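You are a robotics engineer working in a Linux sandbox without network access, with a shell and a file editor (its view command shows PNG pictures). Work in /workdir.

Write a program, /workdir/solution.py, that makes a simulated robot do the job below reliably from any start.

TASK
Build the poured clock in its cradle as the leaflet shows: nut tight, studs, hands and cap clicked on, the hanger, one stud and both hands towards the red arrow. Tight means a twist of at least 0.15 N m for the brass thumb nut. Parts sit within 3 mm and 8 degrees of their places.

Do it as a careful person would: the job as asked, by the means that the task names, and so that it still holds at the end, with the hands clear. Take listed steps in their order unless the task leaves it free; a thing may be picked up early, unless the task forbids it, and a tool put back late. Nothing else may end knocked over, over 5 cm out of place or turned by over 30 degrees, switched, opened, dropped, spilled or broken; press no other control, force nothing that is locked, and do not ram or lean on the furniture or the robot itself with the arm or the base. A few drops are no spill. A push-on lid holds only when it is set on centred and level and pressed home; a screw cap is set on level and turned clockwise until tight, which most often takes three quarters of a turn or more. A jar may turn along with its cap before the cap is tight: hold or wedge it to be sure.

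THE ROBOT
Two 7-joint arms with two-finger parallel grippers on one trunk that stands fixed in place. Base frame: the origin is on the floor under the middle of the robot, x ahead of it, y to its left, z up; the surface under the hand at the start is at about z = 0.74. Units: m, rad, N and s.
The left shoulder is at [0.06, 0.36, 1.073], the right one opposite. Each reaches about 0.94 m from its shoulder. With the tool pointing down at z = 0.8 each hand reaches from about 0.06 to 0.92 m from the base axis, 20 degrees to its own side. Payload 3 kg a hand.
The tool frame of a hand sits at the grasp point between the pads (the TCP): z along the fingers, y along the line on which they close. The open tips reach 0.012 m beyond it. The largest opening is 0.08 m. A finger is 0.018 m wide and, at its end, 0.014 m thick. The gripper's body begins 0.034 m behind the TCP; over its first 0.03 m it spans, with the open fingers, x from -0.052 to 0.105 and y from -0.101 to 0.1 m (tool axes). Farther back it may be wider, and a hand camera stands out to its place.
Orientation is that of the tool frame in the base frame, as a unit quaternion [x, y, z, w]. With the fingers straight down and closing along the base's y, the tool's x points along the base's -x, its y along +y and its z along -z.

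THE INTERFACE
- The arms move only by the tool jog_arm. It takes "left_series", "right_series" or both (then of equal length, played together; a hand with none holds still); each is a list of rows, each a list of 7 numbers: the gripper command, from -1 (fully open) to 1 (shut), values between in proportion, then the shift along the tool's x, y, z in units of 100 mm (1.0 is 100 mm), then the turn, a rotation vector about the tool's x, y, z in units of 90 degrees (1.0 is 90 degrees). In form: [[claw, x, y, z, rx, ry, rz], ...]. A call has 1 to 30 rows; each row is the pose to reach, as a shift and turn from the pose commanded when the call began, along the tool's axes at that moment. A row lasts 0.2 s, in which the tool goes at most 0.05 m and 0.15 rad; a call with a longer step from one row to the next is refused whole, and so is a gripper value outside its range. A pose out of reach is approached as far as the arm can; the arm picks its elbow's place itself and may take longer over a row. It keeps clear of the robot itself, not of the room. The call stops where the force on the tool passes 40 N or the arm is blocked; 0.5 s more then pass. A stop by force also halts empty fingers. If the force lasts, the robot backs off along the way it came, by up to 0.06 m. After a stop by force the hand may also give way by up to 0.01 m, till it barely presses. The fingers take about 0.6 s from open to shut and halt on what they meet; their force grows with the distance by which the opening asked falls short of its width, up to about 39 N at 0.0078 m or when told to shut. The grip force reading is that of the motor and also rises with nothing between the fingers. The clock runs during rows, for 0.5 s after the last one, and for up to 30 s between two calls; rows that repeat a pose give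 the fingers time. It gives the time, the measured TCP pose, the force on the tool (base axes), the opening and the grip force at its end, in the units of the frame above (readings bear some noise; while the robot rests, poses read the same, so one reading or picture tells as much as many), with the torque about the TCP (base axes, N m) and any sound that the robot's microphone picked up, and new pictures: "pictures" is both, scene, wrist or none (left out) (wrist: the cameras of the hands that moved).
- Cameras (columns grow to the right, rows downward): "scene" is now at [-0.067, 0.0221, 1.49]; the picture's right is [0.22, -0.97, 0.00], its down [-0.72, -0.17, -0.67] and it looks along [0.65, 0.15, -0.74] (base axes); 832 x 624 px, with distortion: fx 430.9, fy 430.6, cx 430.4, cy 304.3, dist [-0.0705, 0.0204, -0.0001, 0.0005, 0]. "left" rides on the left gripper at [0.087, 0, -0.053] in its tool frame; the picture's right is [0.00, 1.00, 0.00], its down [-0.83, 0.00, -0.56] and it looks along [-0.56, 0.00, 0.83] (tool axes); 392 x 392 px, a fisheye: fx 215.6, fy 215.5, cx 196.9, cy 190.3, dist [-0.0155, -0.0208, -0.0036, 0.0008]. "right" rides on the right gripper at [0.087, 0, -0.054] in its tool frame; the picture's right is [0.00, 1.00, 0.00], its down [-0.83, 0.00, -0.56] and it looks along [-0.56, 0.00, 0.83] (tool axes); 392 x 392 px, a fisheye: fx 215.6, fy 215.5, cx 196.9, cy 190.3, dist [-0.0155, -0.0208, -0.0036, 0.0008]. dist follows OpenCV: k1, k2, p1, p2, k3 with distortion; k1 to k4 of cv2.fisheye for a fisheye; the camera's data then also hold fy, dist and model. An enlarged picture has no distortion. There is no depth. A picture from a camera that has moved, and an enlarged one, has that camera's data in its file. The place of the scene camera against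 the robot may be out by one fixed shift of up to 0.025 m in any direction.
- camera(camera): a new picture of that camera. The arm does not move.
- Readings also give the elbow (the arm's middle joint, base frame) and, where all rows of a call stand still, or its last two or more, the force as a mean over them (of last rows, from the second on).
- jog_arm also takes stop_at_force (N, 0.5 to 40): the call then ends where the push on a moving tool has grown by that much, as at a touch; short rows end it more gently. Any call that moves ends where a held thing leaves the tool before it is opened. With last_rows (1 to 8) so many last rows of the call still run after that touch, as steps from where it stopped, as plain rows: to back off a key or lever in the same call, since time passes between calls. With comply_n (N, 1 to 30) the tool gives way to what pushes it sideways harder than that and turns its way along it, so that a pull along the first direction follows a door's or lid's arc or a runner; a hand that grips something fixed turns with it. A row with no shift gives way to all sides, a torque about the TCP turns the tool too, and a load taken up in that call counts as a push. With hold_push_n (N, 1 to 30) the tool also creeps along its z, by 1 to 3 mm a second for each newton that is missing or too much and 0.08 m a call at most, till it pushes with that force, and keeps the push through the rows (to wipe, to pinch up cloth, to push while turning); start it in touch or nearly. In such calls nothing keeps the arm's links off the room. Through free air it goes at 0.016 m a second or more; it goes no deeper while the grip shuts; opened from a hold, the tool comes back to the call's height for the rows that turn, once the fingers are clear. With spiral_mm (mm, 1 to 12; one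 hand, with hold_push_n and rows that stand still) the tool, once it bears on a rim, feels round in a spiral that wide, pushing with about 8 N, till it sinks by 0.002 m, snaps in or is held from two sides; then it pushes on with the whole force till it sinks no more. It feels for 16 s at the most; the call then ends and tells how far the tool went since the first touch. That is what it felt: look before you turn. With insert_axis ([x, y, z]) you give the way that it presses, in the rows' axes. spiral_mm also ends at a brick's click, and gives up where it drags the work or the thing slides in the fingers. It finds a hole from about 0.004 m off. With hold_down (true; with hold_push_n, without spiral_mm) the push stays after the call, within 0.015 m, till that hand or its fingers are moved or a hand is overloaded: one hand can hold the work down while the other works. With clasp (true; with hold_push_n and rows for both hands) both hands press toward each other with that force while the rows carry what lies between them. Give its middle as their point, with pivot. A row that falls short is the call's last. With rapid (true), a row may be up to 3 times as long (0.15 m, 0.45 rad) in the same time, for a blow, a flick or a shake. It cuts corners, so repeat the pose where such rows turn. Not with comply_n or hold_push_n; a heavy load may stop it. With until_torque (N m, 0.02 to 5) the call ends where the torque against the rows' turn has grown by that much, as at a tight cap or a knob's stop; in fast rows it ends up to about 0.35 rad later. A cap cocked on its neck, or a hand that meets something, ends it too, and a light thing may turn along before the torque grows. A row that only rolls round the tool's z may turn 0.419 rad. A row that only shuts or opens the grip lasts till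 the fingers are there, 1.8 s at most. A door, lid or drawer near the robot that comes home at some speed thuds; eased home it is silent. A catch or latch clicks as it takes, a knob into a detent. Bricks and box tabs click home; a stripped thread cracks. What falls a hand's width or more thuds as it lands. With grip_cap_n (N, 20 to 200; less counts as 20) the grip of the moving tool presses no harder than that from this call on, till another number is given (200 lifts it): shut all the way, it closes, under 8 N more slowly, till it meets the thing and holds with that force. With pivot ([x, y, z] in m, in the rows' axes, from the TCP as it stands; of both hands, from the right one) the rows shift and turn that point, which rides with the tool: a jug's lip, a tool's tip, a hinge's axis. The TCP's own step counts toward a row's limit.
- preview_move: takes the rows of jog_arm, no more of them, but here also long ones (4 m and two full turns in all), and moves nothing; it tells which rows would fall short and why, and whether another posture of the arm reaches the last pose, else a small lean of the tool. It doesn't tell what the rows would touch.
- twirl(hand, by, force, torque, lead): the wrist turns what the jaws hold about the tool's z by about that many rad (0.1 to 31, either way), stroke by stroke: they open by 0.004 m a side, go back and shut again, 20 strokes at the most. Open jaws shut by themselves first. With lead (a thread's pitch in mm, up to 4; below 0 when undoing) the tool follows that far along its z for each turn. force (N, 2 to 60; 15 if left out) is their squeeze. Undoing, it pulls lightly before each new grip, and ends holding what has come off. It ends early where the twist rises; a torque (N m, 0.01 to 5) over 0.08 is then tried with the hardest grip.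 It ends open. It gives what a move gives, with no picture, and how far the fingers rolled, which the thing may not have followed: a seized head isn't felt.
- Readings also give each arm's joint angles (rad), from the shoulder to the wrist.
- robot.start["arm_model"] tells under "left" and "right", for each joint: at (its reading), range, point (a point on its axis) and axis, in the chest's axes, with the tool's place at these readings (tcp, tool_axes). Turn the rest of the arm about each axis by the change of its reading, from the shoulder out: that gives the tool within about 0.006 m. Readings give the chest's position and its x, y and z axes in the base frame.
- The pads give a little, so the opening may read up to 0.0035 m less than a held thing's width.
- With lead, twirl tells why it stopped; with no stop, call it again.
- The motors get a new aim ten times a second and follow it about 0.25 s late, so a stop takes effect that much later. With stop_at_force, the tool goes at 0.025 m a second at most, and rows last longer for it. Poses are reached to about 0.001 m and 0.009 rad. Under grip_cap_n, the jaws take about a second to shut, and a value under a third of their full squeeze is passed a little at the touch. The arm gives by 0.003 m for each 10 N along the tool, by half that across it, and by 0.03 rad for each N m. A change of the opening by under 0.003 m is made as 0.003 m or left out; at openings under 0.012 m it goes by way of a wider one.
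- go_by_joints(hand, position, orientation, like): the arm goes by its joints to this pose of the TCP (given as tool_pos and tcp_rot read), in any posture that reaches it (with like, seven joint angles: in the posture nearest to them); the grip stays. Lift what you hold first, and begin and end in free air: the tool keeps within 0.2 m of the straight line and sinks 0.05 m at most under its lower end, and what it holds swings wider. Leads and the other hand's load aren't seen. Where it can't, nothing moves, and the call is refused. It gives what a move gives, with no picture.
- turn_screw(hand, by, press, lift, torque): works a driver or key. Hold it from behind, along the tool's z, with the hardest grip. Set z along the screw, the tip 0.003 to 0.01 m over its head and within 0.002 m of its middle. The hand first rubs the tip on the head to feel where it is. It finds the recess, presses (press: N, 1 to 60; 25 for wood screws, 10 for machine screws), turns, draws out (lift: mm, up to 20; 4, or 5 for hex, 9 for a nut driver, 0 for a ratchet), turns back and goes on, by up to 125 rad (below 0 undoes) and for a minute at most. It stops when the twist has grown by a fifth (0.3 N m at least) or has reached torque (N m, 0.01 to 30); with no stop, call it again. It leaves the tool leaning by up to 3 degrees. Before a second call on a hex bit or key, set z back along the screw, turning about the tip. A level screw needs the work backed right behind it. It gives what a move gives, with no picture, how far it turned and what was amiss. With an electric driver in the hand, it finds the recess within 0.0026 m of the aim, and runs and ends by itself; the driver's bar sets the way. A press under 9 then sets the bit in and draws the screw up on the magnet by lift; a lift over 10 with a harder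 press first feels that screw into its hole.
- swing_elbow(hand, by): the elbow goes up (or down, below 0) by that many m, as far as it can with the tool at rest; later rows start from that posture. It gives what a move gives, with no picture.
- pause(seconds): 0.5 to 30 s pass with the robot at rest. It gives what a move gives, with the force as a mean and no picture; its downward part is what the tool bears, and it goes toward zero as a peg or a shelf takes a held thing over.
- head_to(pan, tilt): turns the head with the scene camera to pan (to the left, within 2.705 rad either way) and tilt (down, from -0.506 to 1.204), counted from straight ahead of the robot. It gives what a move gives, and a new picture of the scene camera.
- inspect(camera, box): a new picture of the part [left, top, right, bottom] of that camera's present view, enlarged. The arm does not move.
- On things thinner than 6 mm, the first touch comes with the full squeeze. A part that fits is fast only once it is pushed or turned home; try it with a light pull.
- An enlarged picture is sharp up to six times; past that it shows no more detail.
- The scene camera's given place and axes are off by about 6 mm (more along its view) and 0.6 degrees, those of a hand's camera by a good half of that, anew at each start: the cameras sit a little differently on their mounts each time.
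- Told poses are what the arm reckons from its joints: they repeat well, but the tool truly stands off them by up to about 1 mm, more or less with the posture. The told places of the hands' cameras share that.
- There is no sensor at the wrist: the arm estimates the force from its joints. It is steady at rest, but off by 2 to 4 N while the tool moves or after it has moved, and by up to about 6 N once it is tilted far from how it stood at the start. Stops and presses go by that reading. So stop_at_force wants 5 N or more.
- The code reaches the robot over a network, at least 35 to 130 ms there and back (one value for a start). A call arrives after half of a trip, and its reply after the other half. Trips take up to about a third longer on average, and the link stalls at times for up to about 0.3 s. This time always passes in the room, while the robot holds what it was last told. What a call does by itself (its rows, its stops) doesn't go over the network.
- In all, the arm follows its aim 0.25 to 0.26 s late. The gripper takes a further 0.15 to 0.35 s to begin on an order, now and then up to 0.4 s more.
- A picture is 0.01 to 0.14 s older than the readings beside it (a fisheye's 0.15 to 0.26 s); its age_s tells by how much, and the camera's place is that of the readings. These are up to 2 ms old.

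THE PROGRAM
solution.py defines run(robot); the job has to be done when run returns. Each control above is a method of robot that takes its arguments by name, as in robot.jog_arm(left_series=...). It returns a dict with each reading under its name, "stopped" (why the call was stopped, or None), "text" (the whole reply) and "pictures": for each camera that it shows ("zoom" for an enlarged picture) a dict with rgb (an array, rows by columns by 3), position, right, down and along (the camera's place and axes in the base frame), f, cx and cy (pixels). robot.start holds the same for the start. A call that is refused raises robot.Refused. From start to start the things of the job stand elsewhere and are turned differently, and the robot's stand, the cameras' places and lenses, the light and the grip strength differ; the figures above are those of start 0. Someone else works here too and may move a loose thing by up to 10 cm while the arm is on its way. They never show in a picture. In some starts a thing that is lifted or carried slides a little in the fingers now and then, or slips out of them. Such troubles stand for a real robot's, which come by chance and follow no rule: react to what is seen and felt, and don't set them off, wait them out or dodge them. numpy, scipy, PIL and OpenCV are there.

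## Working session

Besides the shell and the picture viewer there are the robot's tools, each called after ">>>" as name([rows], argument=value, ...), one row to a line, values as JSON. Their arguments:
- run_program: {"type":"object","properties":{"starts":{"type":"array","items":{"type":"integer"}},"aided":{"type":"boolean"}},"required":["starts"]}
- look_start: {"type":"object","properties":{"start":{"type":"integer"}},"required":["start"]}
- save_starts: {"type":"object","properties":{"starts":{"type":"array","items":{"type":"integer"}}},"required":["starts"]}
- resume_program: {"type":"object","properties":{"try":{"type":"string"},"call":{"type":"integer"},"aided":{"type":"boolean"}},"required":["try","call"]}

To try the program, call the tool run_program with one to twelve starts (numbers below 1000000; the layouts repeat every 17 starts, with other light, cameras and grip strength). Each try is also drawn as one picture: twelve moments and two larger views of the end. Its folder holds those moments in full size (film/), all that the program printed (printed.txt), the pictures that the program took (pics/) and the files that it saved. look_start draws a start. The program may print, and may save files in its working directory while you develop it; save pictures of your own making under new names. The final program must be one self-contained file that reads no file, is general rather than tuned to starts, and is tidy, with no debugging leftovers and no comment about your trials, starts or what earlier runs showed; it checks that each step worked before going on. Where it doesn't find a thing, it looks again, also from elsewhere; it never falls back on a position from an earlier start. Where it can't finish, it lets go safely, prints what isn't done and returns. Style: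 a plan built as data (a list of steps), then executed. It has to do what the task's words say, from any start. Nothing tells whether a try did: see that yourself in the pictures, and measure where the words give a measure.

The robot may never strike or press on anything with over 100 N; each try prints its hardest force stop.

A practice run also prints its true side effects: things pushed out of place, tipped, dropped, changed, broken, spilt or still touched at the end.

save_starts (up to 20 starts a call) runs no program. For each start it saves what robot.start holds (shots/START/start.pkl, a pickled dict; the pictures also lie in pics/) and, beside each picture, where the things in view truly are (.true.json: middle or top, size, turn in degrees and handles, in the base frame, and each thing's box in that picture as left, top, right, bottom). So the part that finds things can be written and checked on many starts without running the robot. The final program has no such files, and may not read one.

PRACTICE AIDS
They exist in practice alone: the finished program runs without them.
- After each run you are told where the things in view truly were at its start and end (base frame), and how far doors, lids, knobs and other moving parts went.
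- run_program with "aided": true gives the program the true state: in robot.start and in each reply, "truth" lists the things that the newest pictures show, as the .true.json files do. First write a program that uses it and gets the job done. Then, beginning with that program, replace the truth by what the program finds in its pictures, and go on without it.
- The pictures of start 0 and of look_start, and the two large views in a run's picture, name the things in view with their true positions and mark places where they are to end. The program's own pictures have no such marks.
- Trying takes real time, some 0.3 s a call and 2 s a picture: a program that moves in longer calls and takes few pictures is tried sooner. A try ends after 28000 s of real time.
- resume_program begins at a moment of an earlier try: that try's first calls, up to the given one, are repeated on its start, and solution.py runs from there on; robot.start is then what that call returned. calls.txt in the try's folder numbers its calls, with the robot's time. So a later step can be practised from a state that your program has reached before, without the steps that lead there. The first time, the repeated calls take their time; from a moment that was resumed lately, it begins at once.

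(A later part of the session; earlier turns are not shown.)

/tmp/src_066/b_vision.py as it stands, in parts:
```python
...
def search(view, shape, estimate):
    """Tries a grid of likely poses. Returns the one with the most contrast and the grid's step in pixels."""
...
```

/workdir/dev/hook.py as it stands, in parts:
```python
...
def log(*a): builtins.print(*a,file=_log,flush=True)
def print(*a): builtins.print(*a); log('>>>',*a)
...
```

```bash
cd /workdir; cat > dev/t44.py <<'E'
import glob,re,numpy as np,collections
R=collections.defaultdict(list)
for f in sorted(glob.glob('/workdir/runs/0[56]*/log.txt')):
    step=None;zs=[]
    for l in open(f):
        m=re.match(r'=== step (\d+)',l)
        if m: step=int(m[1]); zs=[]
        m=re.match(r'\d+ \d+s lower<insert . \[ *(\S+) +(\S+) +([\d.]+)',l)
        if m: zs.append(float(m[3]))
        elif zs and not re.search(r'insert|rise',l):
            R[min(step,4) if step<8 else step].append((f[14:26],np.round(np.array(zs)-zs[-1],1).tolist(),l.startswith('>>>'))); zs=[]
for k,v in sorted(R.items()):
    n=np.array([len(z) for _,z,_ in v]); print('step',k,len(v),'1 probe',(n==1).sum(),'2-9',((n>1)&(n<10)).sum(),'10+',(n>=10).sum())
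    for r,z,bad in [x for x in v if len(x[1])>2][-9:]: print('   ',r,z[:14],bad)
E
python3 dev/t44.py; grep -l "movement has slipped" runs/*/printed.txt | while read f; do echo $f $(tail -1 $f | cut -c1-40); done
```

```text
step 1 78 1 probe 60 2-9 14 10+ 4
    059_start230 [6.8, 6.8, 6.5, 6.7, 6.7, 6.3, 0.0] False
    059_start231 [0.0, 4.5, 0.2, 0.0, 0.2, 6.6, 7.0, 4.3, 4.5, 0.0] False
    065_start248 [6.4, 7.0, 6.4, 6.1, 6.6, 6.2, 6.6, 6.7, 6.1, 0.0] False
    065_start252 [6.4, 7.0, 7.0, 0.0] False
    065_start253 [6.7, 7.0, 6.7, 7.1, 6.8, 7.0, 0.0] False
    065_start255 [5.9, 6.0, 0.0] False
    066_start257 [5.8, 5.6, 0.0] False
    066_start261 [4.7, 4.4, 5.0, 4.4, 0.0] False
    066_start263 [5.4, 5.7, 0.0] False
step 3 73 1 probe 69 2-9 4 10+ 0
step 4 270 1 probe 219 2-9 29 10+ 22
    065_start248 [2.8, 4.1, 3.5, 4.3, 3.9, 4.2, 0.0] False
    066_start253 [0.2, 0.1, 0.2, 0.0, 4.3, 4.5, 4.4, 0.0, 4.3, 0.0] False
    066_start256 [0.1, 0.2, 4.2, 4.2, 3.9, 0.0] False
    066_start256 [0.1, 4.0, 4.3, 0.1, 4.3, 3.1, 4.2, 4.2, 4.2, 4.4, 4.2, 4.3, 0.0] False
    066_start265 [-0.7, -0.7, 4.2, 4.3, -0.1, 4.3, 0.0, 4.3, 0.0, 0.0] False
    068_start301 [-0.1, 0.0, 4.0, 4.1, 4.2, 3.8, 0.1, 4.2, 4.1, 0.0] False
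    068_start301 [0.1, 0.0, 3.4, -0.1, 4.1, -0.1, -0.1, 4.0, 3.9, 0.0] False
    068_start301 [-0.3, -0.2, 2.7, -0.1, 4.0, -0.3, 4.0, 4.1, 4.0, 0.0] False
    068_start301 [0.3, 0.1, 4.3, 4.0, 4.2, 4.2, 4.2, 4.5, 4.3, 0.0] False
step 8 63 1 probe 57 2-9 3 10+ 3
    056_start215 [0.2, 0.2, 13.6, 0.2, 3.4, 0.2, 3.4, 13.3, 13.3, 0.0] False
    056_start218 [3.2, 3.3, 0.0] False
    064_start237 [0.5, 0.3, 3.6, 3.3, 0.3, 3.4, 0.2, 13.6, 3.4, 0.0] False
    066_start253 [13.7, 13.7, 13.6, 13.8, 13.5, 13.8, 13.6, 13.5, 13.7, 13.7, 13.5, 13.3, 13.4, 13.5] False
step 9 64 1 probe 63 2-9 1 10+ 0
step 10 63 1 probe 49 2-9 4 10+ 10
    058_start215 [0.1, 2.9, 0.0, -0.1, 3.3, 3.3, 3.1, 0.1, 3.5, 3.2, 3.2, 3.2, 0.0] False
    059_start221 [-0.2, 0.0, 3.1, 2.8, 2.9, 2.7, 3.0, 2.9, 3.2, 0.0] False
    060_start228 [0.0, 0.6, -1.2, 0.0, -2.3, 0.3, 0.6, 0.1, -1.2, 0.6, 0.3, -0.7, 0.3, -2.4] True
    060_start228 [0.0, 0.1, 3.1, 3.1, 2.8, 0.0, 3.0, 3.1, 3.0, 3.2, 3.1, 3.0, 1.2, 3.0] False
    061_start229 [0.2, 0.2, 3.3, 3.4, 3.3, 0.1, 3.2, 3.2, 3.3, 0.0] False
    064_start240 [0.3, 0.2, 2.7, 3.2, 0.3, 3.4, 0.2, 3.2, 3.1, 0.0] False
    065_start254 [0.1, -0.1, 3.0, 0.1, 3.0, 3.1, 3.0, 2.8, 3.2, 0.0] False
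    066_start253 [0.2, 0.2, 3.3, 3.3, 3.4, 3.3, 0.3, 3.2, 3.2, 3.3, 0.0] False
    068_start301 [0.0, 0.0, 3.2, 3.1, 0.1, 3.1, 0.0, 3.0, 2.9, 0.0] False
runs/051_start148/printed.txt Not done: nut tight, a stud hole to the
runs/051_start150/printed.txt The clock is built.
runs/055_start200/printed.txt The clock is built.
runs/056_start217/printed.txt The clock is built.
runs/059_start224/printed.txt The clock is built.
runs/064_start239/printed.txt The clock is built.
runs/067_start303/printed.txt Not done: movement into the nest, hanger
runs/068_start303/printed.txt The clock is built.
```

```bash
cd /workdir; W=170 dev/lg 066_start253 8 8 | head -60; sed -n '/=== step 1 /,/=== step 2 /p' runs/068_start303/log.txt | grep -v "s rise\|s grip" | cut -c1-170 | head -40
```

```text
=== step 8 at call 374 real 936s: yellow hand clicked on, to the arrow
 survey fac:[753 -68] nut:[745 -68] stu:[715 -133],[764 0],[806 -92],[673 -42] yel:[717 -286] whi:[722 -347] cap:[705 -167],[804 -303]
 obs87 fitted<identify s0.93 [721.1 -285,756.6] y0.2 t0.4 d[3.8 0.9 0.4] || yellow[740, -285, 759]y0t0 white[749, -345, 759]y0t0
 route 0.1s right cost 2.52 mid [0,0,9.6] pick [721.2 -285,768.2] hd 180 ln 0 rl 0 place [746.4 -67.4 814.9] hd 69 ln 0 rl 0
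 obs89 spot<sight s0.91 [721.9 -285.2 756.3] y0.1 t1.0 d[0.8 0.1 0.3] || yellow[740, -285, 759]y0t0 white[749, -345, 759]y0t0
 obs90 spot<sight s0.87 [722,-285.1 756.8] y0.0 t0.9 d[0.1 0.1 0.5] || yellow[740, -285, 759]y0t0 white[749, -345, 759]y0t0
391 899s lower<close_on r [722.2 -285,776.7] hd 180 ln 0 rl 0 F[0,-1,0] w26.4 
392 901s lower<close_on r [722.5 -285.7 768.5] hd 180 ln 0 rl 0 F[0,-2,-1] w26.4 
 obs91 see_load<spot s0.84 [0.5 0.2 11.9] y-1.3 t177.6 d[0.1 0.2 0.1]
 obs92 spot<sight s0.46 [750.5 -70.3 800.8] y-110.7 t0.0 d[4,-2.8 -1.1] || nut[746, -67, 796]y-73t0 movement[742, -75, 794]y-111t0
 obs93 see_load<spot s0.76 [0.5 0.3 11.6] y-1.4 t177.5 d[0,0.1 0.3]
 obs94 spot<sight s0.13 [749.1 -69.6 798.6] y-110.7 t0.0 d[-1.3 0.6 -2.2] || nut[746, -67, 796]y-73t0 movement[742, -75, 794]y-111t0
 obs95 see_load<spot s0.84 [0.5 0.3 11.6] y-1.3 t179.5 d[0.1 0.1 0,]
 obs96 spot<sight s0.74 [748.6 -68.2 798,] y-110.7 t0.0 d[-1.9 2.1 -2.8] || nut[746, -67, 796]y-73t0 face[746, -66, 789]y-21t0
402 920s insert<seat_part r [748.8 -69.1 829.3] hd 68 ln -1 rl 0 F[0,-2,0] w14.6 
403 922s lower<insert r [749,-68.9 829,] hd 68 ln -1 rl 0 F[-1,-1,1] w14.6 TOUCH
405 923s insert<seat_part r [748.1 -69.6 829.3] hd 68 ln 0 rl 0 F[-1,-1,0] w14.6 
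406 925s lower<insert r [748.4 -69.5 829,] hd 68 ln 0 rl 0 F[0,-1,1] w14.6 TOUCH
408 926s insert<seat_part r [748.2 -68.6 829.1] hd 68 ln -1 rl 0 F[0,-1,0] w14.6 
409 928s lower<insert r [748.5 -68.5 828.9] hd 68 ln 0 rl 0 F[0,-2,0] w14.6 TOUCH
411 930s insert<seat_part r [749.5 -68.5 829.2] hd 68 ln -1 rl 0 F[0,-2,-1] w14.6 
412 931s lower<insert r [749.7 -68.5 829.1] hd 68 ln 0 rl 0 F[0,-1,0] w14.6 TOUCH
414 933s insert<seat_part r [747.6 -68.7 829.7] hd 68 ln -1 rl 0 F[1,-2,0] w14.6 
415 934s lower<insert r [748.2 -68.6 828.8] hd 68 ln 0 rl 0 F[-1,-2,2] w14.6 TOUCH
417 936s insert<seat_part r [749.2 -69.9 829.4] hd 68 ln -1 rl 0 F[1,-1,0] w14.6 
418 937s lower<insert r [749.3 -70.1 829.1] hd 68 ln -1 rl 0 F[1,-1,1] w14.6 TOUCH
420 939s insert<seat_part r [746.6 -69.5 829,] hd 68 ln -1 rl 0 F[1,0,0] w14.6 
421 940s lower<insert r [746.9 -69.5 828.9] hd 68 ln -1 rl 0 F[0,0,0] w14.6 TOUCH
423 942s insert<seat_part r [749.7 -68.9 829.4] hd 68 ln 0 rl 0 F[0,-2,-1] w14.6 
424 943s lower<insert r [750.9 -68.9 828.8] hd 68 ln 0 rl 0 F[0,-1,0] w14.6 TOUCH
426 945s insert<seat_part r [748.6 -67.6 829.9] hd 68 ln 0 rl 0 F[-1,-2,0] w14.6 
427 946s lower<insert r [748.4 -67.5 829,] hd 68 ln 0 rl 0 F[-2,-1,0] w14.6 TOUCH
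429 948s insert<seat_part r [748.5 -68.7 829,] hd 68 ln -1 rl 0 F[0,-2,0] w14.6 
430 949s lower<insert r [748.7 -68.7 829,] hd 68 ln -1 rl 0 F[0,-2,0] w14.6 TOUCH
432 951s insert<seat_part r [747.8 -70.1 829.1] hd 68 ln 0 rl 0 F[-1,-1,2] w14.6 
433 952s lower<insert r [748,-70,828.8] hd 68 ln 0 rl 0 F[-1,0,2] w14.6 TOUCH
435 954s insert<seat_part r [749.1 -67.4 828.7] hd 68 ln 0 rl 0 F[0,-1,-1] w14.6 
436 956s lower<insert r [749.6 -67.5 828.6] hd 68 ln 0 rl 0 F[0,-1,0] w14.6 TOUCH
438 957s insert<seat_part r [749.8 -69.8 829.8] hd 68 ln -1 rl 0 F[0,0,0] w14.6 
439 959s lower<insert r [750,-69.8 828.7] hd 68 ln 0 rl 0 F[0,0,0] w14.6 TOUCH
441 961s insert<seat_part r [747.4 -68.7 829.2] hd 68 ln 0 rl 1 F[-1,-1,0] w14.6 
442 962s lower<insert r [747.5 -68.6 828.8] hd 68 ln -1 rl 1 F[0,-1,1] w14.6 TOUCH
444 964s insert<seat_part r [749.2 -69.7 829.6] hd 68 ln 0 rl 0 F[0,-1,0] w14.6 
445 965s lower<insert r [749.5 -69.4 828.8] hd 68 ln -1 rl 0 F[0,0,0] w14.6 TOUCH
447 967s insert<seat_part r [747.5 -69.7 829.2] hd 68 ln -1 rl 0 F[0,-2,0] w14.6 
448 968s lower<insert r [747.9 -69.6 828.8] hd 68 ln -1 rl 0 F[1,-2,1] w14.6 TOUCH
450 970s insert<seat_part r [749.5 -68.2 828.5] hd 68 ln -1 rl 0 F[1,-1,1] w14.6 
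451 971s lower<insert r [750.6 -68.1 828.7] hd 68 ln -1 rl 0 F[0,-1,-1] w14.6 TOUCH
453 973s insert<seat_part r [748.7 -67.4 829.4] hd 68 ln -1 rl 0 F[0,0,0] w14.6 
454 974s lower<insert r [748.8 -67.3 828.6] hd 68 ln -1 rl 0 F[0,-1,0] w14.6 TOUCH
456 976s insert<seat_part r [747.8 -71.1 829.1] hd 68 ln -1 rl 0 F[1,0,0] w14.6 
457 978s lower<insert r [748.2 -70.9 828.6] hd 68 ln -1 rl 0 F[0,1,1] w14.6 TOUCH
459 980s insert<seat_part r [748.4 -67.4 829.5] hd 68 ln -1 rl 0 F[0,-1,0] w14.6 
460 981s lower<insert r [749.6 -67.4 828.7] hd 68 ln -1 rl 0 F[0,-1,2] w14.6 TOUCH
462 983s insert<seat_part r [749,-70.5 830.1] hd 68 ln -1 rl 0 F[0,0,-1] w14.6 
463 984s lower<insert r [749.1 -70.7 828.8] hd 68 ln -1 rl 0 F[0,0,0] w14.6 TOUCH
465 986s insert<seat_part r [746.9 -71.1 828.9] hd 68 ln -1 rl 0 F[2,-1,-1] w14.6 
466 987s lower<insert r [747.2 -70.9 828.7] hd 68 ln -1 rl 0 F[1,-2,0] w14.6 TOUCH
468 989s insert<seat_part r [750.1 -67.2 829,] hd 68 ln -1 rl 0 F[0,-2,0] w14.6 
469 991s lower<insert r [750.3 -66.9 828.6] hd 68 ln -1 rl 0 F[0,-1,0] w14.6 TOUCH
=== step 1 at call 17 real 25s: movement into the nest, hanger to the arrow
   survey cra:[740 -40] mov:[552 281] fac:[721 269] nut:[448 -242] stu:[811 -312],[682 -327],[778 -252],[882 -413] yel:[665 -232] whi:[671 -291] cap:[846 -399]
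20 42s travel<examine l [606.8 242.8 862.3] hd -9 ln -0 rl 0 F[-0. -1. -2.] w80.0   J[ 0.2  0.4 -0.   2.2  0.   0.6  0. ] e1.34
22 45s travel<examine l [556.8 310.3 832.2] hd -9 ln -0 rl 0 F[ 0. -2. -0.] w80.0   J[ 0.2  0.3 -0.1  2.4  0.   0.4 -0.1] e1.35
   obs4 fitted<identify s0.84 [563.7 289.7 749.4] yaw 68.2 tilt 0.8 d[11.7  8.7  0.4] || movement[560, 280, 773]y-112t0 face[734, 273, 782]y12t0
   route 0.4s left cost 1.32 mid [0.  0.  8.9] pick [563.2 288.9 766.3] hd 68 ln -5 rl -1 place [740.  -42.  786.9] hd -11 ln -5 rl 0
24 47s travel<sight l [556.8 310.3 832.2] hd -9 ln -0 rl 0 F[ 0. -2. -0.] w80.0   J[ 0.2  0.3 -0.1  2.4  0.   0.4 -0.1] e1.35
25 49s travel<sight l [562.9 289.5 803.4] hd -12 ln -5 rl -1 F[ 0. -1. -0.] w76.0   J[ 0.1  0.4  0.   2.4  0.1  0.2 -0.1] e1.33
   obs6 spot<sight s0.93 [563.5 289.6 749.7] yaw -111.8 tilt 0.6 d[-0.2 -0.1  0.3] || movement[560, 280, 773]y-112t0 face[734, 273, 782]y12t0
27 53s travel<sight l [563.4 289.  791.4] hd 68 ln -5 rl -1 F[ 1. -0. -0.] w76.0   J[ 0.6  0.5 -0.4  2.4  0.3  0.3  1.2] e1.32
   obs7 spot<sight s0.84 [563.8 289.3 749.2] yaw -111.8 tilt 0.3 d[ 0.3 -0.3 -0.4] || movement[560, 280, 773]y-112t0 face[734, 273, 782]y12t0
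30 55s lower<close_on l [563.2 289.  773.5] hd 68 ln -5 rl -1 F[-1. -1.  0.] w66.0  
31 57s lower<close_on l [563.7 288.6 766.5] hd 68 ln -5 rl -1 F[ 0. -1.  0.] w66.0  
34 62s travel<sight l [580.5 271.2 840.5] hd 68 ln -5 rl -1 F[-0. -0. -0.] w0.0 stopped in row 4 (left hand): the held thing left the tool;   J[ 0.7  0.4 -0.5  2.3  0.2  
   !! stopped in row 4 (left hand): the held thing left the tool; the commanded pose is now the measured one
>>> movement into the nest, hanger to the arrow: the movement has slipped out of the fingers
35 63s let_go<recover l [580.4 271.4 840.5] hd 68 ln -5 rl -1 F[-0.  0. -0.] w10.0  
37 71s travel<park l [ 340.2  499.7 1010.2] hd 15 ln 0 rl 0 F[ 1. -1. -1.] w10.0   J[ 0.2 -0.9 -0.7  2.8 -0.6  1.1  0.3] e1.32
38 72s park<park l [ 339.7  500.  1009.6] hd 15 ln -0 rl -0 F[-0. -0. -0.] w10.0   J[-0.3 -0.7 -0.2  2.9 -0.2  1.  -0.1] e1.37
   survey cra:[741 -40] mov:[557 287] fac:[728 272] nut:[444 -241] stu:[809 -314],[678 -329],[778 -254],[878 -417] yel:[663 -233] whi:[667 -293] cap:[843 -402]
41 80s travel<examine r [ 734.9 -126.2  908.6] hd 62 ln 0 rl 0 F[ 0. -1.  1.] w80.0   J[ 0.3  0.7  0.1  1.5 -0.1  1.  -0.7] e1.26
42 82s travel<examine r [757.7  -4.5 890.7] hd 75 ln -0 rl 0 F[ 0. -0.  2.] w80.0   J[ 0.4  1.   0.2  1.  -0.1  1.2 -0.8] e1.18
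44 84s travel<examine r [711.6 -34.7 856.9] hd 75 ln -0 rl 0 F[ 1. -0.  2.] w80.0   J[ 0.3  0.8  0.2  1.4 -0.1  0.9 -0.8] e1.23
   obs8 fitted<identify s0.22 [741.7 -49.6 773.9] yaw 169.8 tilt 3.6 d[ 0.9 -7.5  3.8] || cradle[727, -38, 763]y169t0 yellow[690, -235, 759]y0t0
   obs10 fitted<identify s0.23 [741.7 -49.5 774.1] yaw -100.4 tilt 2.7 d[-2.5 -6.7  3.2] || cradle[727, -38, 763]y169t0 yellow[690, -235, 759]y0t0
46 93s travel<park r [ 388.  -489.3  995.8] hd -7 ln -0 rl -0 F[1. 1. 1.] w80.0   J[-0.2 -0.5 -0.2  2.8 -0.1  0.9 -0.2] e1.39
47 95s travel<park r [ 340.6 -500.  1010.3] hd -15 ln 0 rl -0 F[0. 0. 1.] w80.0   J[-0.3 -0.7 -0.2  2.9 -0.2  1.  -0.1] e1.37
   survey cra:[741 -40] mov:[557 287] fac:[728 272] nut:[444 -242] stu:[808 -314],[678 -329],[778 -254],[878 -417] yel:[663 -233] whi:[668 -293] cap:[843 -402]
50 97s travel<examine l [ 339.6  500.  1009.8] hd 15 ln -0 rl -0 F[ 1. -0. -0.] w10.0   J[-0.3 -0.7 -0.2  2.9 -0.2  1.  -0.1] e1.37
51 103s travel<examine l [622.  305.3 860.5] hd 42 ln 0 rl 0 F[-1. -1. -1.] w80.0   J[ 0.1  0.4  0.   2.2 -0.   0.6  0.8] e1.34
53 105s travel<examine l [537.1 309.2 832.4] hd 42 ln -0 rl 0 F[ 0. -1. -1.] w80.0   J[ 0.1  0.3  0.   2.5 -0.   0.4  0.9] e1.36
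   obs12 fitted<identify s0.86 [563.7 290.2 749.4] yaw -21.8 tilt 0.5 d[6.7 3.2 0.4] || movement[561, 281, 773]y-112t0 face[734, 273, 782]y12t0
   route 0.4s left cost 1.32 mid [0.  0.  8.9] pick [563.5 289.3 766.2] hd 68 ln -5 rl 0 place [740.  -42.  786.9] hd -11 ln -5 rl 0
55 107s travel<sight l [537.1 309.2 832.4] hd 42 ln -0 rl 0 F[ 0. -1. -1.] w80.0   J[ 0.1  0.3  0.   2.5 -0.   0.4  0.9] e1.36
56 110s travel<sight l [563.6 290.4 802.5] hd -12 ln -5 rl 0 F[ 1. -0. -1.] w76.0   J[-0.1  0.4  0.2  2.4 -0.2  0.3  0.1] e1.33
   obs14 spot<sight s0.93 [563.9 290.2 749.6] yaw -111.9 tilt 0.2 d[0.2 0.1 0.2] || movement[561, 281, 773]y-112t0 face[734, 273, 782]y12t0
58 114s travel<sight l [563.8 289.5 790.8] hd 68 ln -5 rl 0 F[ 1. -1. -1.] w76.0   J[ 0.4  0.4 -0.2  2.4 -0.   0.3  1.4] e1.33
   obs15 spot<sight s0.84 [564.1 289.9 749.3] yaw -111.9 tilt 0.2 d[ 0.2 -0.3 -0.4] || movement[561, 281, 773]y-112t0 face[734, 273, 782]y12t0
61 116s lower<close_on l [563.7 289.3 774.1] hd 68 ln -5 rl 0 F[ 0. -2. -1.] w66.0  
62 118s lower<close_on l [563.8 289.5 766. ] hd 68 ln -5 rl 0 F[ 0. -1.  0.] w66.0  
```

```bash
cd /workdir; cat dev/ob; dev/ob 066_start253 "[92,94,96]" 3 500; python3 - <<'E'
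import glob,re,numpy as np,collections
R=collections.defaultdict(list)
for f in sorted(glob.glob('/workdir/runs/06*/log.txt')):
    step=None; prev=''
    for l in open(f):
        m=re.match(r'=== step (\d+)',l)
        if m: step=int(m[1])
        m=re.match(r'   obs(\d+) spot<sight s([\d.]+)',l)
        if m and 'see_load' in prev: R[min(step,4) if step<8 else step].append((float(m[2]),f[14:26],int(m[1])))
        prev=l
for k,v in sorted(R.items()):
    s=np.array([x[0] for x in v]); print(k,len(v),np.percentile(s,[1,5,10,25,50]).round(2)); print('   ',sorted(v)[:12])
E
```

```text
#!/usr/bin/env python3
import sys,glob,cv2,os
sys.path.insert(0,'/workdir/dev')
from mont import mont
run=sorted(glob.glob('/workdir/runs/*'+sys.argv[1]))[-1]; idx=list(eval(sys.argv[2])); idx=[i for i in idx if os.path.exists(f'{run}/obs/{i:03d}.jpg')]
mont([cv2.imread(f'{run}/obs/{i:03d}.jpg')[...,::-1] for i in idx],'/tmp/m.png',int(sys.argv[3]) if len(sys.argv)>3 else 4,int(sys.argv[4]) if len(sys.argv)>4 else 400)
1 78 [0.83 0.86 0.87 0.88 0.89]
    [(0.81, '064_start236', 11), (0.83, '066_start263', 11), (0.85, '065_start248', 11), (0.86, '064_start242', 11), (0.86, '065_start247', 9), (0.86, '065_start250', 11), (0.87, '064_start235', 9), (0.87, '064_start243', 9), (0.87, '065_start246', 11), (0.87, '065_start247', 11), (0.87, '065_start251', 9), (0.87, '065_start252', 11)]
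3 78 [0.45 0.6  0.65 0.68 0.71]
    [(0.08, '066_start261', 31), (0.56, '066_start261', 33), (0.57, '066_start263', 31), (0.58, '064_start245', 41), (0.6, '065_start251', 29), (0.62, '064_start240', 31), (0.63, '066_start264', 31), (0.64, '065_start247', 31), (0.65, '065_start250', 27), (0.66, '064_start235', 31), (0.66, '065_start248', 41), (0.66, '065_start253', 39)]
4 283 [0.38 0.8  0.81 0.81 0.82]
    [(0.33, '065_start254', 85), (0.36, '065_start254', 79), (0.38, '065_start254', 73), (0.38, '065_start254', 77), (0.4, '065_start254', 75), (0.4, '065_start254', 83), (0.41, '065_start254', 81), (0.66, '065_start254', 87), (0.79, '064_start234', 71), (0.79, '064_start240', 71), (0.79, '065_start252', 79), (0.79, '068_start301', 49)]
8 76 [0.29 0.63 0.74 0.79 0.83]
    [(0.13, '066_start253', 94), (0.34, '064_start236', 92), (0.46, '066_start253', 92), (0.61, '065_start248', 97), (0.64, '066_start265', 91), (0.72, '066_start261', 98), (0.73, '064_start243', 88), (0.73, '066_start264', 97), (0.74, '064_start235', 104), (0.74, '066_start253', 96), (0.75, '065_start247', 88), (0.77, '065_start246', 111)]
9 74 [0.61 0.62 0.64 0.69 0.77]
    [(0.61, '064_start242', 111), (0.61, '066_start253', 106), (0.61, '066_start264', 107), (0.62, '065_start247', 98), (0.62, '065_start250', 97), (0.63, '065_start252', 104), (0.63, '068_start303', 117), (0.64, '064_start235', 114), (0.64, '064_start237', 113), (0.64, '066_start263', 104), (0.65, '064_start238', 100), (0.65, '065_start248', 109)]
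10 80 [0.66 0.74 0.78 0.82 0.85]
    [(0.59, '064_start235', 124), (0.68, '061_start229', 25), (0.71, '066_start263', 114), (0.72, '065_start250', 107), (0.74, '065_start240', 116), (0.74, '065_start246', 131), (0.75, '066_start256', 110), (0.76, '064_start240', 144), (0.78, '061_start229', 23), (0.78, '065_start248', 117), (0.78, '066_start260', 109), (0.79, '066_start261', 118)]
```

View /tmp/m.png

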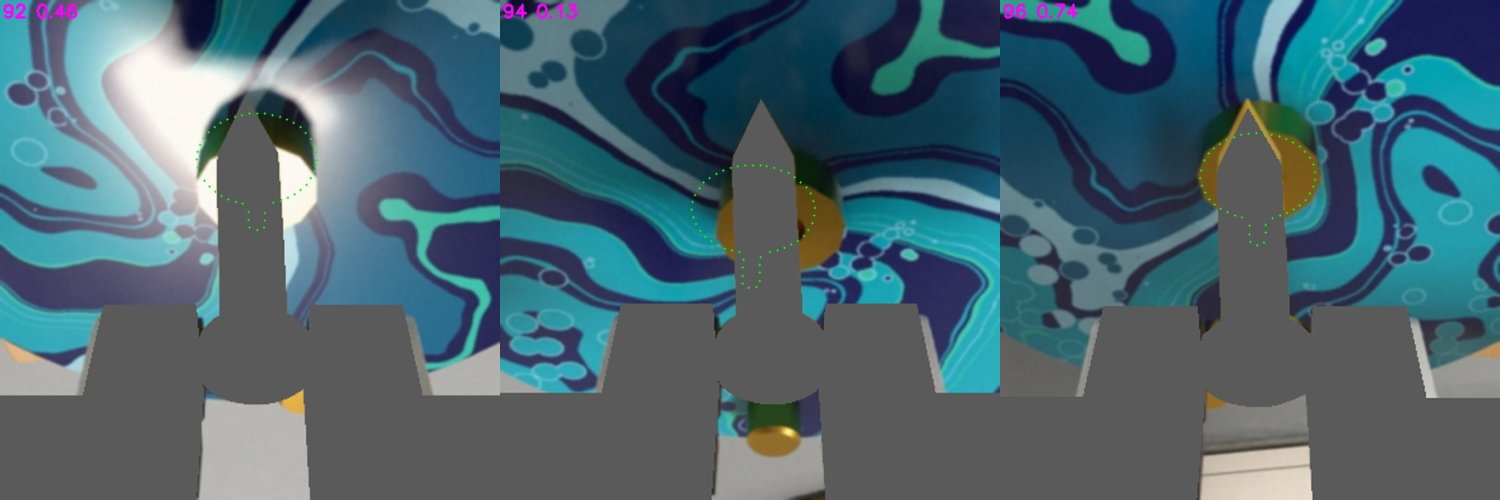

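```bash
cd /workdir; grep -h "obs[0-9]* spot<" runs/0[56]*/log.txt | wc -l; grep "obs[0-9]* spot<[a-z]* s0.\(4[5-9]\|5\)" runs/0[56]*/log.txt | sed 's/runs.//; s/.log.txt: */ /; s/  */ /g' | cut -c1-170; dev/ob 065_start254 "[73,75,77,79,85,87]" 3 420
```

```text
4327
050_start119 obs190 spot<sight s0.53 [713. 159. 813.6] yaw 170.8 tilt 0.0 d[-0.2 3.5 -0.4] || nut[712, 154, 796]y4t0 yellow[694, 157, 805]y173t0
050_start119 obs196 spot<sight s0.48 [712.7 158.6 813.4] yaw 170.7 tilt 0.0 d[-0.3 -0.4 -0.2] || nut[712, 154, 796]y4t0 yellow[694, 157, 805]y173t0
050_start119 obs217 spot<sight s0.46 [713.2 152.8 811.7] yaw 171.0 tilt 0.0 d[-0. -2.8 -2.3] || nut[712, 154, 796]y4t0 movement[703, 155, 794]y173t0
050_start119 obs223 spot<sight s0.50 [712.5 158.6 816.8] yaw 171.5 tilt 0.0 d[-0.7 3. 2.8] || nut[712, 154, 796]y4t0 yellow[694, 156, 805]y173t0
050_start119 obs233 spot<sight s0.54 [709.7 150.3 813.1] yaw 171.5 tilt 0.0 d[-3.6 -5.3 -1. ] || nut[712, 154, 796]y4t0 yellow[694, 156, 805]y173t0
050_start119 obs239 spot<sight s0.47 [709.8 150.9 811.9] yaw 171.6 tilt 0.0 d[ 0.1 0.6 -1.2] || nut[712, 154, 796]y4t0 yellow[694, 156, 805]y173t0
050_start119 obs256 spot<sight s0.52 [713.9 154.4 812.7] yaw 173.0 tilt 0.1 d[ 0.6 -1.1 -1.4] || nut[713, 154, 796]y3t0 yellow[695, 157, 805]y172t0
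050_start119 obs262 spot<sight s0.49 [713.9 154.2 813.3] yaw 172.6 tilt 0.0 d[ 0.1 -0.2 0.6] || nut[713, 154, 796]y3t0 yellow[695, 157, 805]y172t0
050_start121 obs71 spot<sight s0.59 [ 803.3 -280. 757.8] yaw 0.0 tilt 179.8 d[-0.1 0.5 -0.2] || stud[803, -280, 756]y-34t180 white[689, -248, 759]y4t0
050_start123 obs80 spot<glance s0.59 [693. 108.3 793. ] yaw 104.3 tilt 0.0 d[0.7 0.2 0.3] || stud[692, 108, 795]y-114t0 nut[709, 40, 796]y126t0
050_start128 obs199 spot<sight s0.51 [710.2 -58.6 811.4] yaw 166.1 tilt 0.0 d[-2.2 -0.3 -1.6] || nut[711, -59, 796]y30t0 movement[702, -57, 794]y167t0
050_start128 obs209 spot<sight s0.47 [710.3 -57.7 810.7] yaw 166.5 tilt 0.0 d[-2.2 0.6 -2.3] || nut[711, -59, 796]y30t0 movement[702, -57, 794]y167t0
050_start128 obs216 spot<sight s0.52 [710.8 -58.1 813.2] yaw 165.5 tilt 0.0 d[-1.7 0.3 0.3] || nut[711, -59, 796]y30t0 movement[702, -57, 794]y167t0
050_start128 obs226 spot<sight s0.48 [716.5 -58.6 812.5] yaw 165.9 tilt 0.0 d[ 4. -0.2 -0.4] || nut[711, -59, 796]y30t0 movement[702, -57, 794]y167t0
050_start128 obs244 spot<sight s0.56 [715.9 -59.4 812.1] yaw 166.7 tilt 0.0 d[ 3.4 -1.1 -0.8] || nut[711, -59, 796]y30t0 movement[702, -57, 794]y167t0
050_start129 obs116 spot<sight s0.49 [636.3 106.1 809.6] yaw 84.3 tilt 0.0 d[-0.1 -2. -0.4] || nut[636, 107, 796]y20t0 movement[637, 116, 794]y86t0
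050_start129 obs124 spot<sight s0.49 [636.3 106.1 809.6] yaw 84.4 tilt 0.0 d[ 0. -1.9 -0.4] || nut[636, 107, 796]y20t0 movement[637, 116, 794]y86t0
050_start129 obs136 spot<sight s0.48 [636.4 106.1 809.7] yaw 84.4 tilt 0.0 d[ 0.1 -2. -0.3] || nut[636, 107, 796]y20t0 movement[637, 116, 794]y86t0
050_start129 obs144 spot<sight s0.48 [636.2 106.4 809.7] yaw 84.3 tilt 0.0 d[-0.1 -1.7 -0.3] || nut[636, 107, 796]y20t0 movement[637, 116, 794]y86t0
050_start129 obs151 spot<sight s0.56 [420.2 -0.5 740.2] yaw 44.5 tilt 0.6 d[ 0.6 -1.1 -1.6] || white[439, 19, 742]y45t0 yellow[644, -14, 746]y136t90
050_start129 obs156 spot<sight s0.48 [636.4 105.9 809.6] yaw 84.3 tilt 0.0 d[ 0.1 -2.1 -0.4] || nut[636, 107, 796]y20t0 movement[637, 116, 794]y86t0
050_start129 obs164 spot<sight s0.48 [636.4 106.1 809.6] yaw 84.3 tilt 0.0 d[ 0.1 -2. -0.3] || nut[636, 107, 796]y20t0 movement[637, 116, 794]y86t0
050_start129 obs178 spot<sight s0.45 [635.5 106. 813.9] yaw 84.4 tilt 0.0 d[-0.8 -2. -0. ] || nut[636, 107, 796]y20t0 movement[637, 116, 794]y86t0
050_start129 obs192 spot<sight s0.45 [636.7 108.3 813.9] yaw 84.7 tilt 0.0 d[ 0.3 0.3 -0.1] || nut[636, 107, 796]y20t0 movement[637, 116, 794]y86t0
050_start133 obs51 spot<sight s0.59 [ 691.3 -259.4 755.2] yaw -131.0 tilt 89.5 d[-0.6 0.1 -0.1] || stud[691, -261, 756]y51t90 yellow[690, -235, 759]y0t0
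050_start133 obs181 spot<sight s0.47 [745.1 -41.5 814.2] yaw 169.2 tilt 0.0 d[2.3 1.1 1.3] || nut[745, -39, 796]y-92t0 yellow[727, -37, 805]y173t0
050_start133 obs212 spot<sight s0.46 [745.1 -40.7 810.9] yaw 169.1 tilt 0.0 d[ 2.3 2. -2. ] || nut[745, -39, 796]y-92t0 yellow[727, -37, 805]y173t0
050_start133 obs214 spot<sight s0.47 [740.4 -44.8 810.5] yaw 170.2 tilt 0.0 d[-2.4 -2.2 -2.4] || nut[745, -39, 796]y-92t0 yellow[727, -37, 805]y173t0
050_start133 obs220 spot<sight s0.45 [740.1 -45.4 808.8] yaw 170.4 tilt 0.0 d[-0.2 -0.6 -1.7] || nut[745, -39, 796]y-92t0 yellow[727, -37, 805]y173t0
050_start133 obs226 spot<sight s0.47 [742.8 -36.4 812.2] yaw 170.4 tilt 0.0 d[-0. 6.3 -0.7] || nut[745, -39, 796]y-92t0 yellow[727, -37, 805]y173t0
051_start136 obs134 spot<sight s0.59 [667.1 -28.5 739.9] yaw 15.0 tilt 0.5 d[-1. 0.1 -0.8] || white[693, -22, 742]y15t0 stud[700, 84, 794]y83t0
051_start136 obs135 spot<sight s0.50 [666.9 -28.5 740.3] yaw 15.0 tilt 0.4 d[-0.2 -0. 0.4] || white[693, -22, 742]y15t0 stud[700, 84, 794]y83t0
051_start140 obs73 spot<sight s0.59 [657.7 -66.6 767.9] yaw 35.1 tilt 90.2 d[ 1.6 1.3 -0.7] || stud[652, -71, 768]y-142t90 cap[686, -169, 753]y4t0
051_start140 obs127 spot<sight s0.45 [660.8 -86.4 739.8] yaw 13.7 tilt 0.7 d[-0.5 0. -1. ] || yellow[678, -82, 742]y14t0 cap[686, -169, 753]y4t0
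051_start146 obs81 spot<sight s0.54 [722.9 -14.5 744.9] yaw -28.2 tilt 47.4 d[ 1.1 0.6 -0.6] || stud[724, -16, 746]y144t48 yellow[640, -85, 759]y0t0
051_start146 obs128 spot<sight s0.54 [641.5 -64.2 749.2] yaw 54.7 tilt 0.3 d[ 0.8 -1.2 -1.1] || white[657, -42, 751]y55t0 stud[627, 37, 794]y-111t0
051_start150 obs72 spot<sight s0.58 [ 766.8 -142.4 770.9] yaw 0.0 tilt 179.7 d[-1. 0.3 -0.1] || stud[768, -142, 768]y81t180 stud[810, -58, 794]y65t0
051_start150 obs73 spot<sight s0.56 [ 767.8 -142.4 770. ] yaw -0.0 tilt 179.6 d[ 1. 0. -0.8] || stud[768, -142, 768]y81t180 stud[810, -58, 794]y65t0
051_start150 obs123 spot<sight s0.56 [ 768. -142.4 770.4] yaw -0.0 tilt 179.6 d[ 0.7 0.2 -0. ] || stud[768, -142, 768]y81t180 stud[725, -110, 794]y-16t0
051_start150 obs166 spot<sight s0.57 [ 656.1 -213.3 749.1] yaw 1.6 tilt 0.3 d[-0. -0.8 -1.5] || white[683, -213, 751]y1t0 stud[724, -110, 794]y-16t0
051_start150 obs171 spot<sight s0.56 [741.5 -41.6 808.9] yaw 169.3 tilt 0.0 d[ 0.1 0.4 -0.2] || nut[742, -42, 796]y-132t0 movement[733, -40, 794]y169t0
052_start138 obs25 spot<sight s0.59 [463.5 7.9 751.7] yaw -105.4 tilt 89.9 d[ 1.2 0.2 -0.5] || nut[460, 5, 752]y44t90 face[709, 73, 789]y-17t0
052_start138 obs93 spot<sight s0.54 [475.1 -7.9 751.2] yaw -135.2 tilt 89.8 d[ 1. -0.1 -0.2] || nut[472, -11, 751]y-138t90 face[709, 73, 789]y-17t0
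052_start138 obs99 spot<sight s0.54 [458. -6.9 751.3] yaw -124.4 tilt 89.8 d[ 1.1 -0.2 -0. ] || nut[455, -10, 751]y-135t90 face[709, 73, 789]y-17t0
052_start138 obs105 spot<sight s0.54 [455.9 -3.6 751.4] yaw -126.2 tilt 89.8 d[ 1.2 -0.2 -0.1] || nut[453, -7, 751]y-135t90 face[709, 73, 789]y-17t0
052_start138 obs111 spot<sight s0.55 [455.4 -3.7 751.3] yaw -120.4 tilt 89.8 d[ 1.1 -0.1 -0.3] || nut[452, -7, 751]y-134t90 face[709, 73, 789]y-17t0
053_start138 obs26 spot<sight s0.52 [469.3 0.4 750.9] yaw -41.2 tilt 90.1 d[-0.4 -0.8 -1. ] || nut[466, 3, 751]y-31t90 face[707, 75, 789]y-17t0
053_start138 obs37 spot<sight s0.53 [492.5 -2.6 750.8] yaw 135.8 tilt 90.0 d[-0.6 1. -0.7] || nut[489, -5, 752]y35t90 face[707, 75, 789]y-17t0
053_start138 obs69 spot<sight s0.51 [466.7 2.8 751. ] yaw -14.2 tilt 90.1 d[-0.7 1.4 -0.5] || nut[463, 1, 752]y31t90 face[707, 74, 789]y-16t0
053_start138 obs79 spot<sight s0.59 [707.1 74.7 790.2] yaw -15.5 tilt 0.1 d[ 1.7 2.1 -2.6] || face[707, 74, 789]y-16t0 movement[716, 72, 794]y-15t0
054_start168 obs16 spot<sight s0.58 [546.8 83. 761.2] yaw 124.0 tilt 49.0 d[-0.7 -0.7 0.3] || movement[543, 73, 756]y34t131 cradle[741, -81, 763]y-110t0
056_start212 obs59 spot<sight s0.58 [822.7 75.7 792.7] yaw -14.1 tilt 0.3 d[-0.1 -0.4 -0.4] || stud[823, 76, 795]y92t0 nut[753, 93, 796]y-21t0
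056_start213 obs104 spot<sight s0.59 [712.1 -58.5 809.1] yaw 166.3 tilt 0.0 d[ 0. -0.2 0.1] || nut[712, -58, 796]y82t0 movement[703, -56, 794]y166t0
056_start217 obs13 spot<sight s0.54 [615.4 236.2 739.9] yaw -104.1 tilt 1.5 d[-0.2 0. -0.2] || movement[613, 227, 764]y-104t0 face[709, 368, 782]y-7t0
056_start219 obs70 spot<glance s0.58 [770.8 -1. 793.3] yaw 70.6 tilt 0.0 d[0.6 0.3 0.3] || stud[771, -2, 795]y10t0 nut[746, -68, 796]y-72t0
056_start220 obs78 spot<glance s0.58 [584.1 106.5 793.1] yaw -168.5 tilt 0.1 d[ 0.6 -0.2 0.1] || stud[584, 107, 795]y-93t0 movement[645, 118, 794]y-166t0
056_start220 obs79 spot<glance s0.58 [583.4 107.8 792.5] yaw -168.5 tilt 0.0 d[-0.1 1. -0.5] || stud[583, 108, 794]y-94t0 movement[645, 118, 794]y-167t0
056_start223 obs66 spot<sight s0.58 [ 814.6 -147. 753.9] yaw -0.0 tilt 0.1 d[ 0.8 0.6 -0.7] || stud[815, -148, 756]y-59t0 yellow[675, -188, 759]y4t0
058_start215 obs31 spot<sight s0.54 [633.4 101.3 811.3] yaw 3.3 tilt 0.0 d[-0.5 1.3 0.8] || nut[633, 101, 796]y-178t0 yellow[651, 103, 805]y6t0
059_start212 obs55 spot<sight s0.57 [ 781. -283.9 754.3] yaw -0.0 tilt 0.2 d[-0.2 1.2 -0.3] || stud[781, -284, 756]y137t0 white[691, -184, 759]y1t0
059_start229 obs57 spot<sight s0.58 [ 781.5 -283.6 755. ] yaw 0.0 tilt 0.3 d[ 0.1 1.2 -0.1] || stud[781, -284, 756]y137t0 white[691, -184, 759]y1t0
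059_start231 obs111 spot<glance s0.54 [637.7 105.6 809.3] yaw 75.1 tilt 2.8 d[0.3 0. 0.3] || nut[637, 107, 796]y6t0 movement[638, 116, 794]y84t0
059_start231 obs120 spot<sight s0.50 [636.5 104.1 809.8] yaw 83.1 tilt 33.1 d[-0.6 -1.8 0.5] || nut[637, 107, 796]y6t0 movement[638, 116, 794]y84t0
059_start231 obs123 spot<sight s0.45 [636.8 104.1 811. ] yaw 83.1 tilt 33.1 d[0.3 0. 1.1] || nut[637, 107, 796]y6t0 movement[638, 116, 794]y84t0
061_start229 obs6 spot<sight s0.52 [727.8 -15.1 751. ] yaw -67.0 tilt 135.1 d[ 0.1 -0.7 -0. ] || cap[729, -12, 747]y-45t138 stud[734, 24, 794]y-3t0
061_start229 obs15 spot<sight s0.50 [727.9 -16.3 751.2] yaw -160.8 tilt 122.4 d[ 0.8 -0.8 -0.1] || cap[729, -12, 747]y-45t138 stud[734, 24, 794]y-3t0
064_start235 obs124 spot<sight s0.59 [743.3 -41.7 812.8] yaw 170.0 tilt 0.0 d[-0.1 0.3 0. ] || cap[738, -44, 828]y-180t0 nut[743, -42, 796]y-98t0
064_start236 obs60 spot<glance s0.58 [767. 2. 792.7] yaw 71.8 tilt 0.1 d[0.1 0.3 0.3] || stud[768, 0, 795]y0t0 nut[745, -67, 796]y-73t0
064_start238 obs61 spot<glance s0.57 [723.6 223.8 793.1] yaw 80.3 tilt 0.1 d[ 1.5 -0.3 0.7] || stud[723, 224, 795]y-59t0 nut[712, 154, 796]y-115t0
064_start245 obs41 spot<sight s0.58 [626.6 89.4 791.7] yaw -24.0 tilt 0.0 d[ 0.1 -0.2 -0.7] || face[627, 89, 789]y-27t0 movement[635, 86, 794]y-24t0
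065_start246 obs55 spot<sight s0.59 [ 780.9 -283.9 754.7] yaw 0.0 tilt 0.3 d[ 0.1 0.8 -0.1] || stud[781, -284, 756]y137t0 white[691, -184, 759]y1t0
065_start248 obs34 spot<sight s0.54 [591.2 -1.2 740.7] yaw 0.0 tilt 0.1 d[1.3 0.5 0.6] || nut[590, -1, 744]y34t0 yellow[640, -85, 759]y0t0
065_start248 obs37 spot<sight s0.49 [590.7 -1.5 739.6] yaw 0.0 tilt 0.1 d[-0.6 -0.3 -1. ] || nut[590, -1, 744]y34t0 yellow[640, -85, 759]y0t0
065_start248 obs70 spot<glance s0.58 [642.7 176.8 793. ] yaw 85.8 tilt 0.0 d[ 0.8 -0.4 0.3] || stud[642, 177, 795]y19t0 movement[637, 116, 794]y85t0
065_start254 obs106 spot<glance s0.58 [638.2 187.6 793.2] yaw 103.6 tilt 0.1 d[1.3 0.3 0.7] || stud[638, 187, 795]y-163t0 nut[654, 119, 796]y55t0
066_start253 obs92 spot<sight s0.46 [750.5 -70.3 800.8] yaw -110.7 tilt 0.0 d[ 4. -2.8 -1.1] || nut[746, -67, 796]y-73t0 movement[742, -75, 794]y-111t0
066_start257 obs69 spot<sight s0.59 [ 814.4 -147.5 754.3] yaw -0.0 tilt 0.1 d[ 0.8 0.6 -0.9] || stud[815, -148, 756]y-59t0 yellow[675, -188, 759]y4t0
066_start261 obs33 spot<sight s0.56 [703. -71. 790.6] yaw -179.4 tilt 0.0 d[-0.5 3.5 -4.3] || face[702, -71, 789]y-11t0 movement[693, -71, 794]y-180t0
066_start262 obs60 spot<glance s0.58 [653.8 155.1 793. ] yaw 68.0 tilt 0.0 d[0.2 1. 0.3] || stud[653, 154, 795]y141t0 nut[626, 89, 796]y127t0
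066_start263 obs31 spot<sight s0.57 [752.9 92.9 792.1] yaw 76.1 tilt 0.0 d[ 1.5 3. -2.6] || face[753, 91, 789]y-32t0 movement[755, 101, 794]y76t0
```

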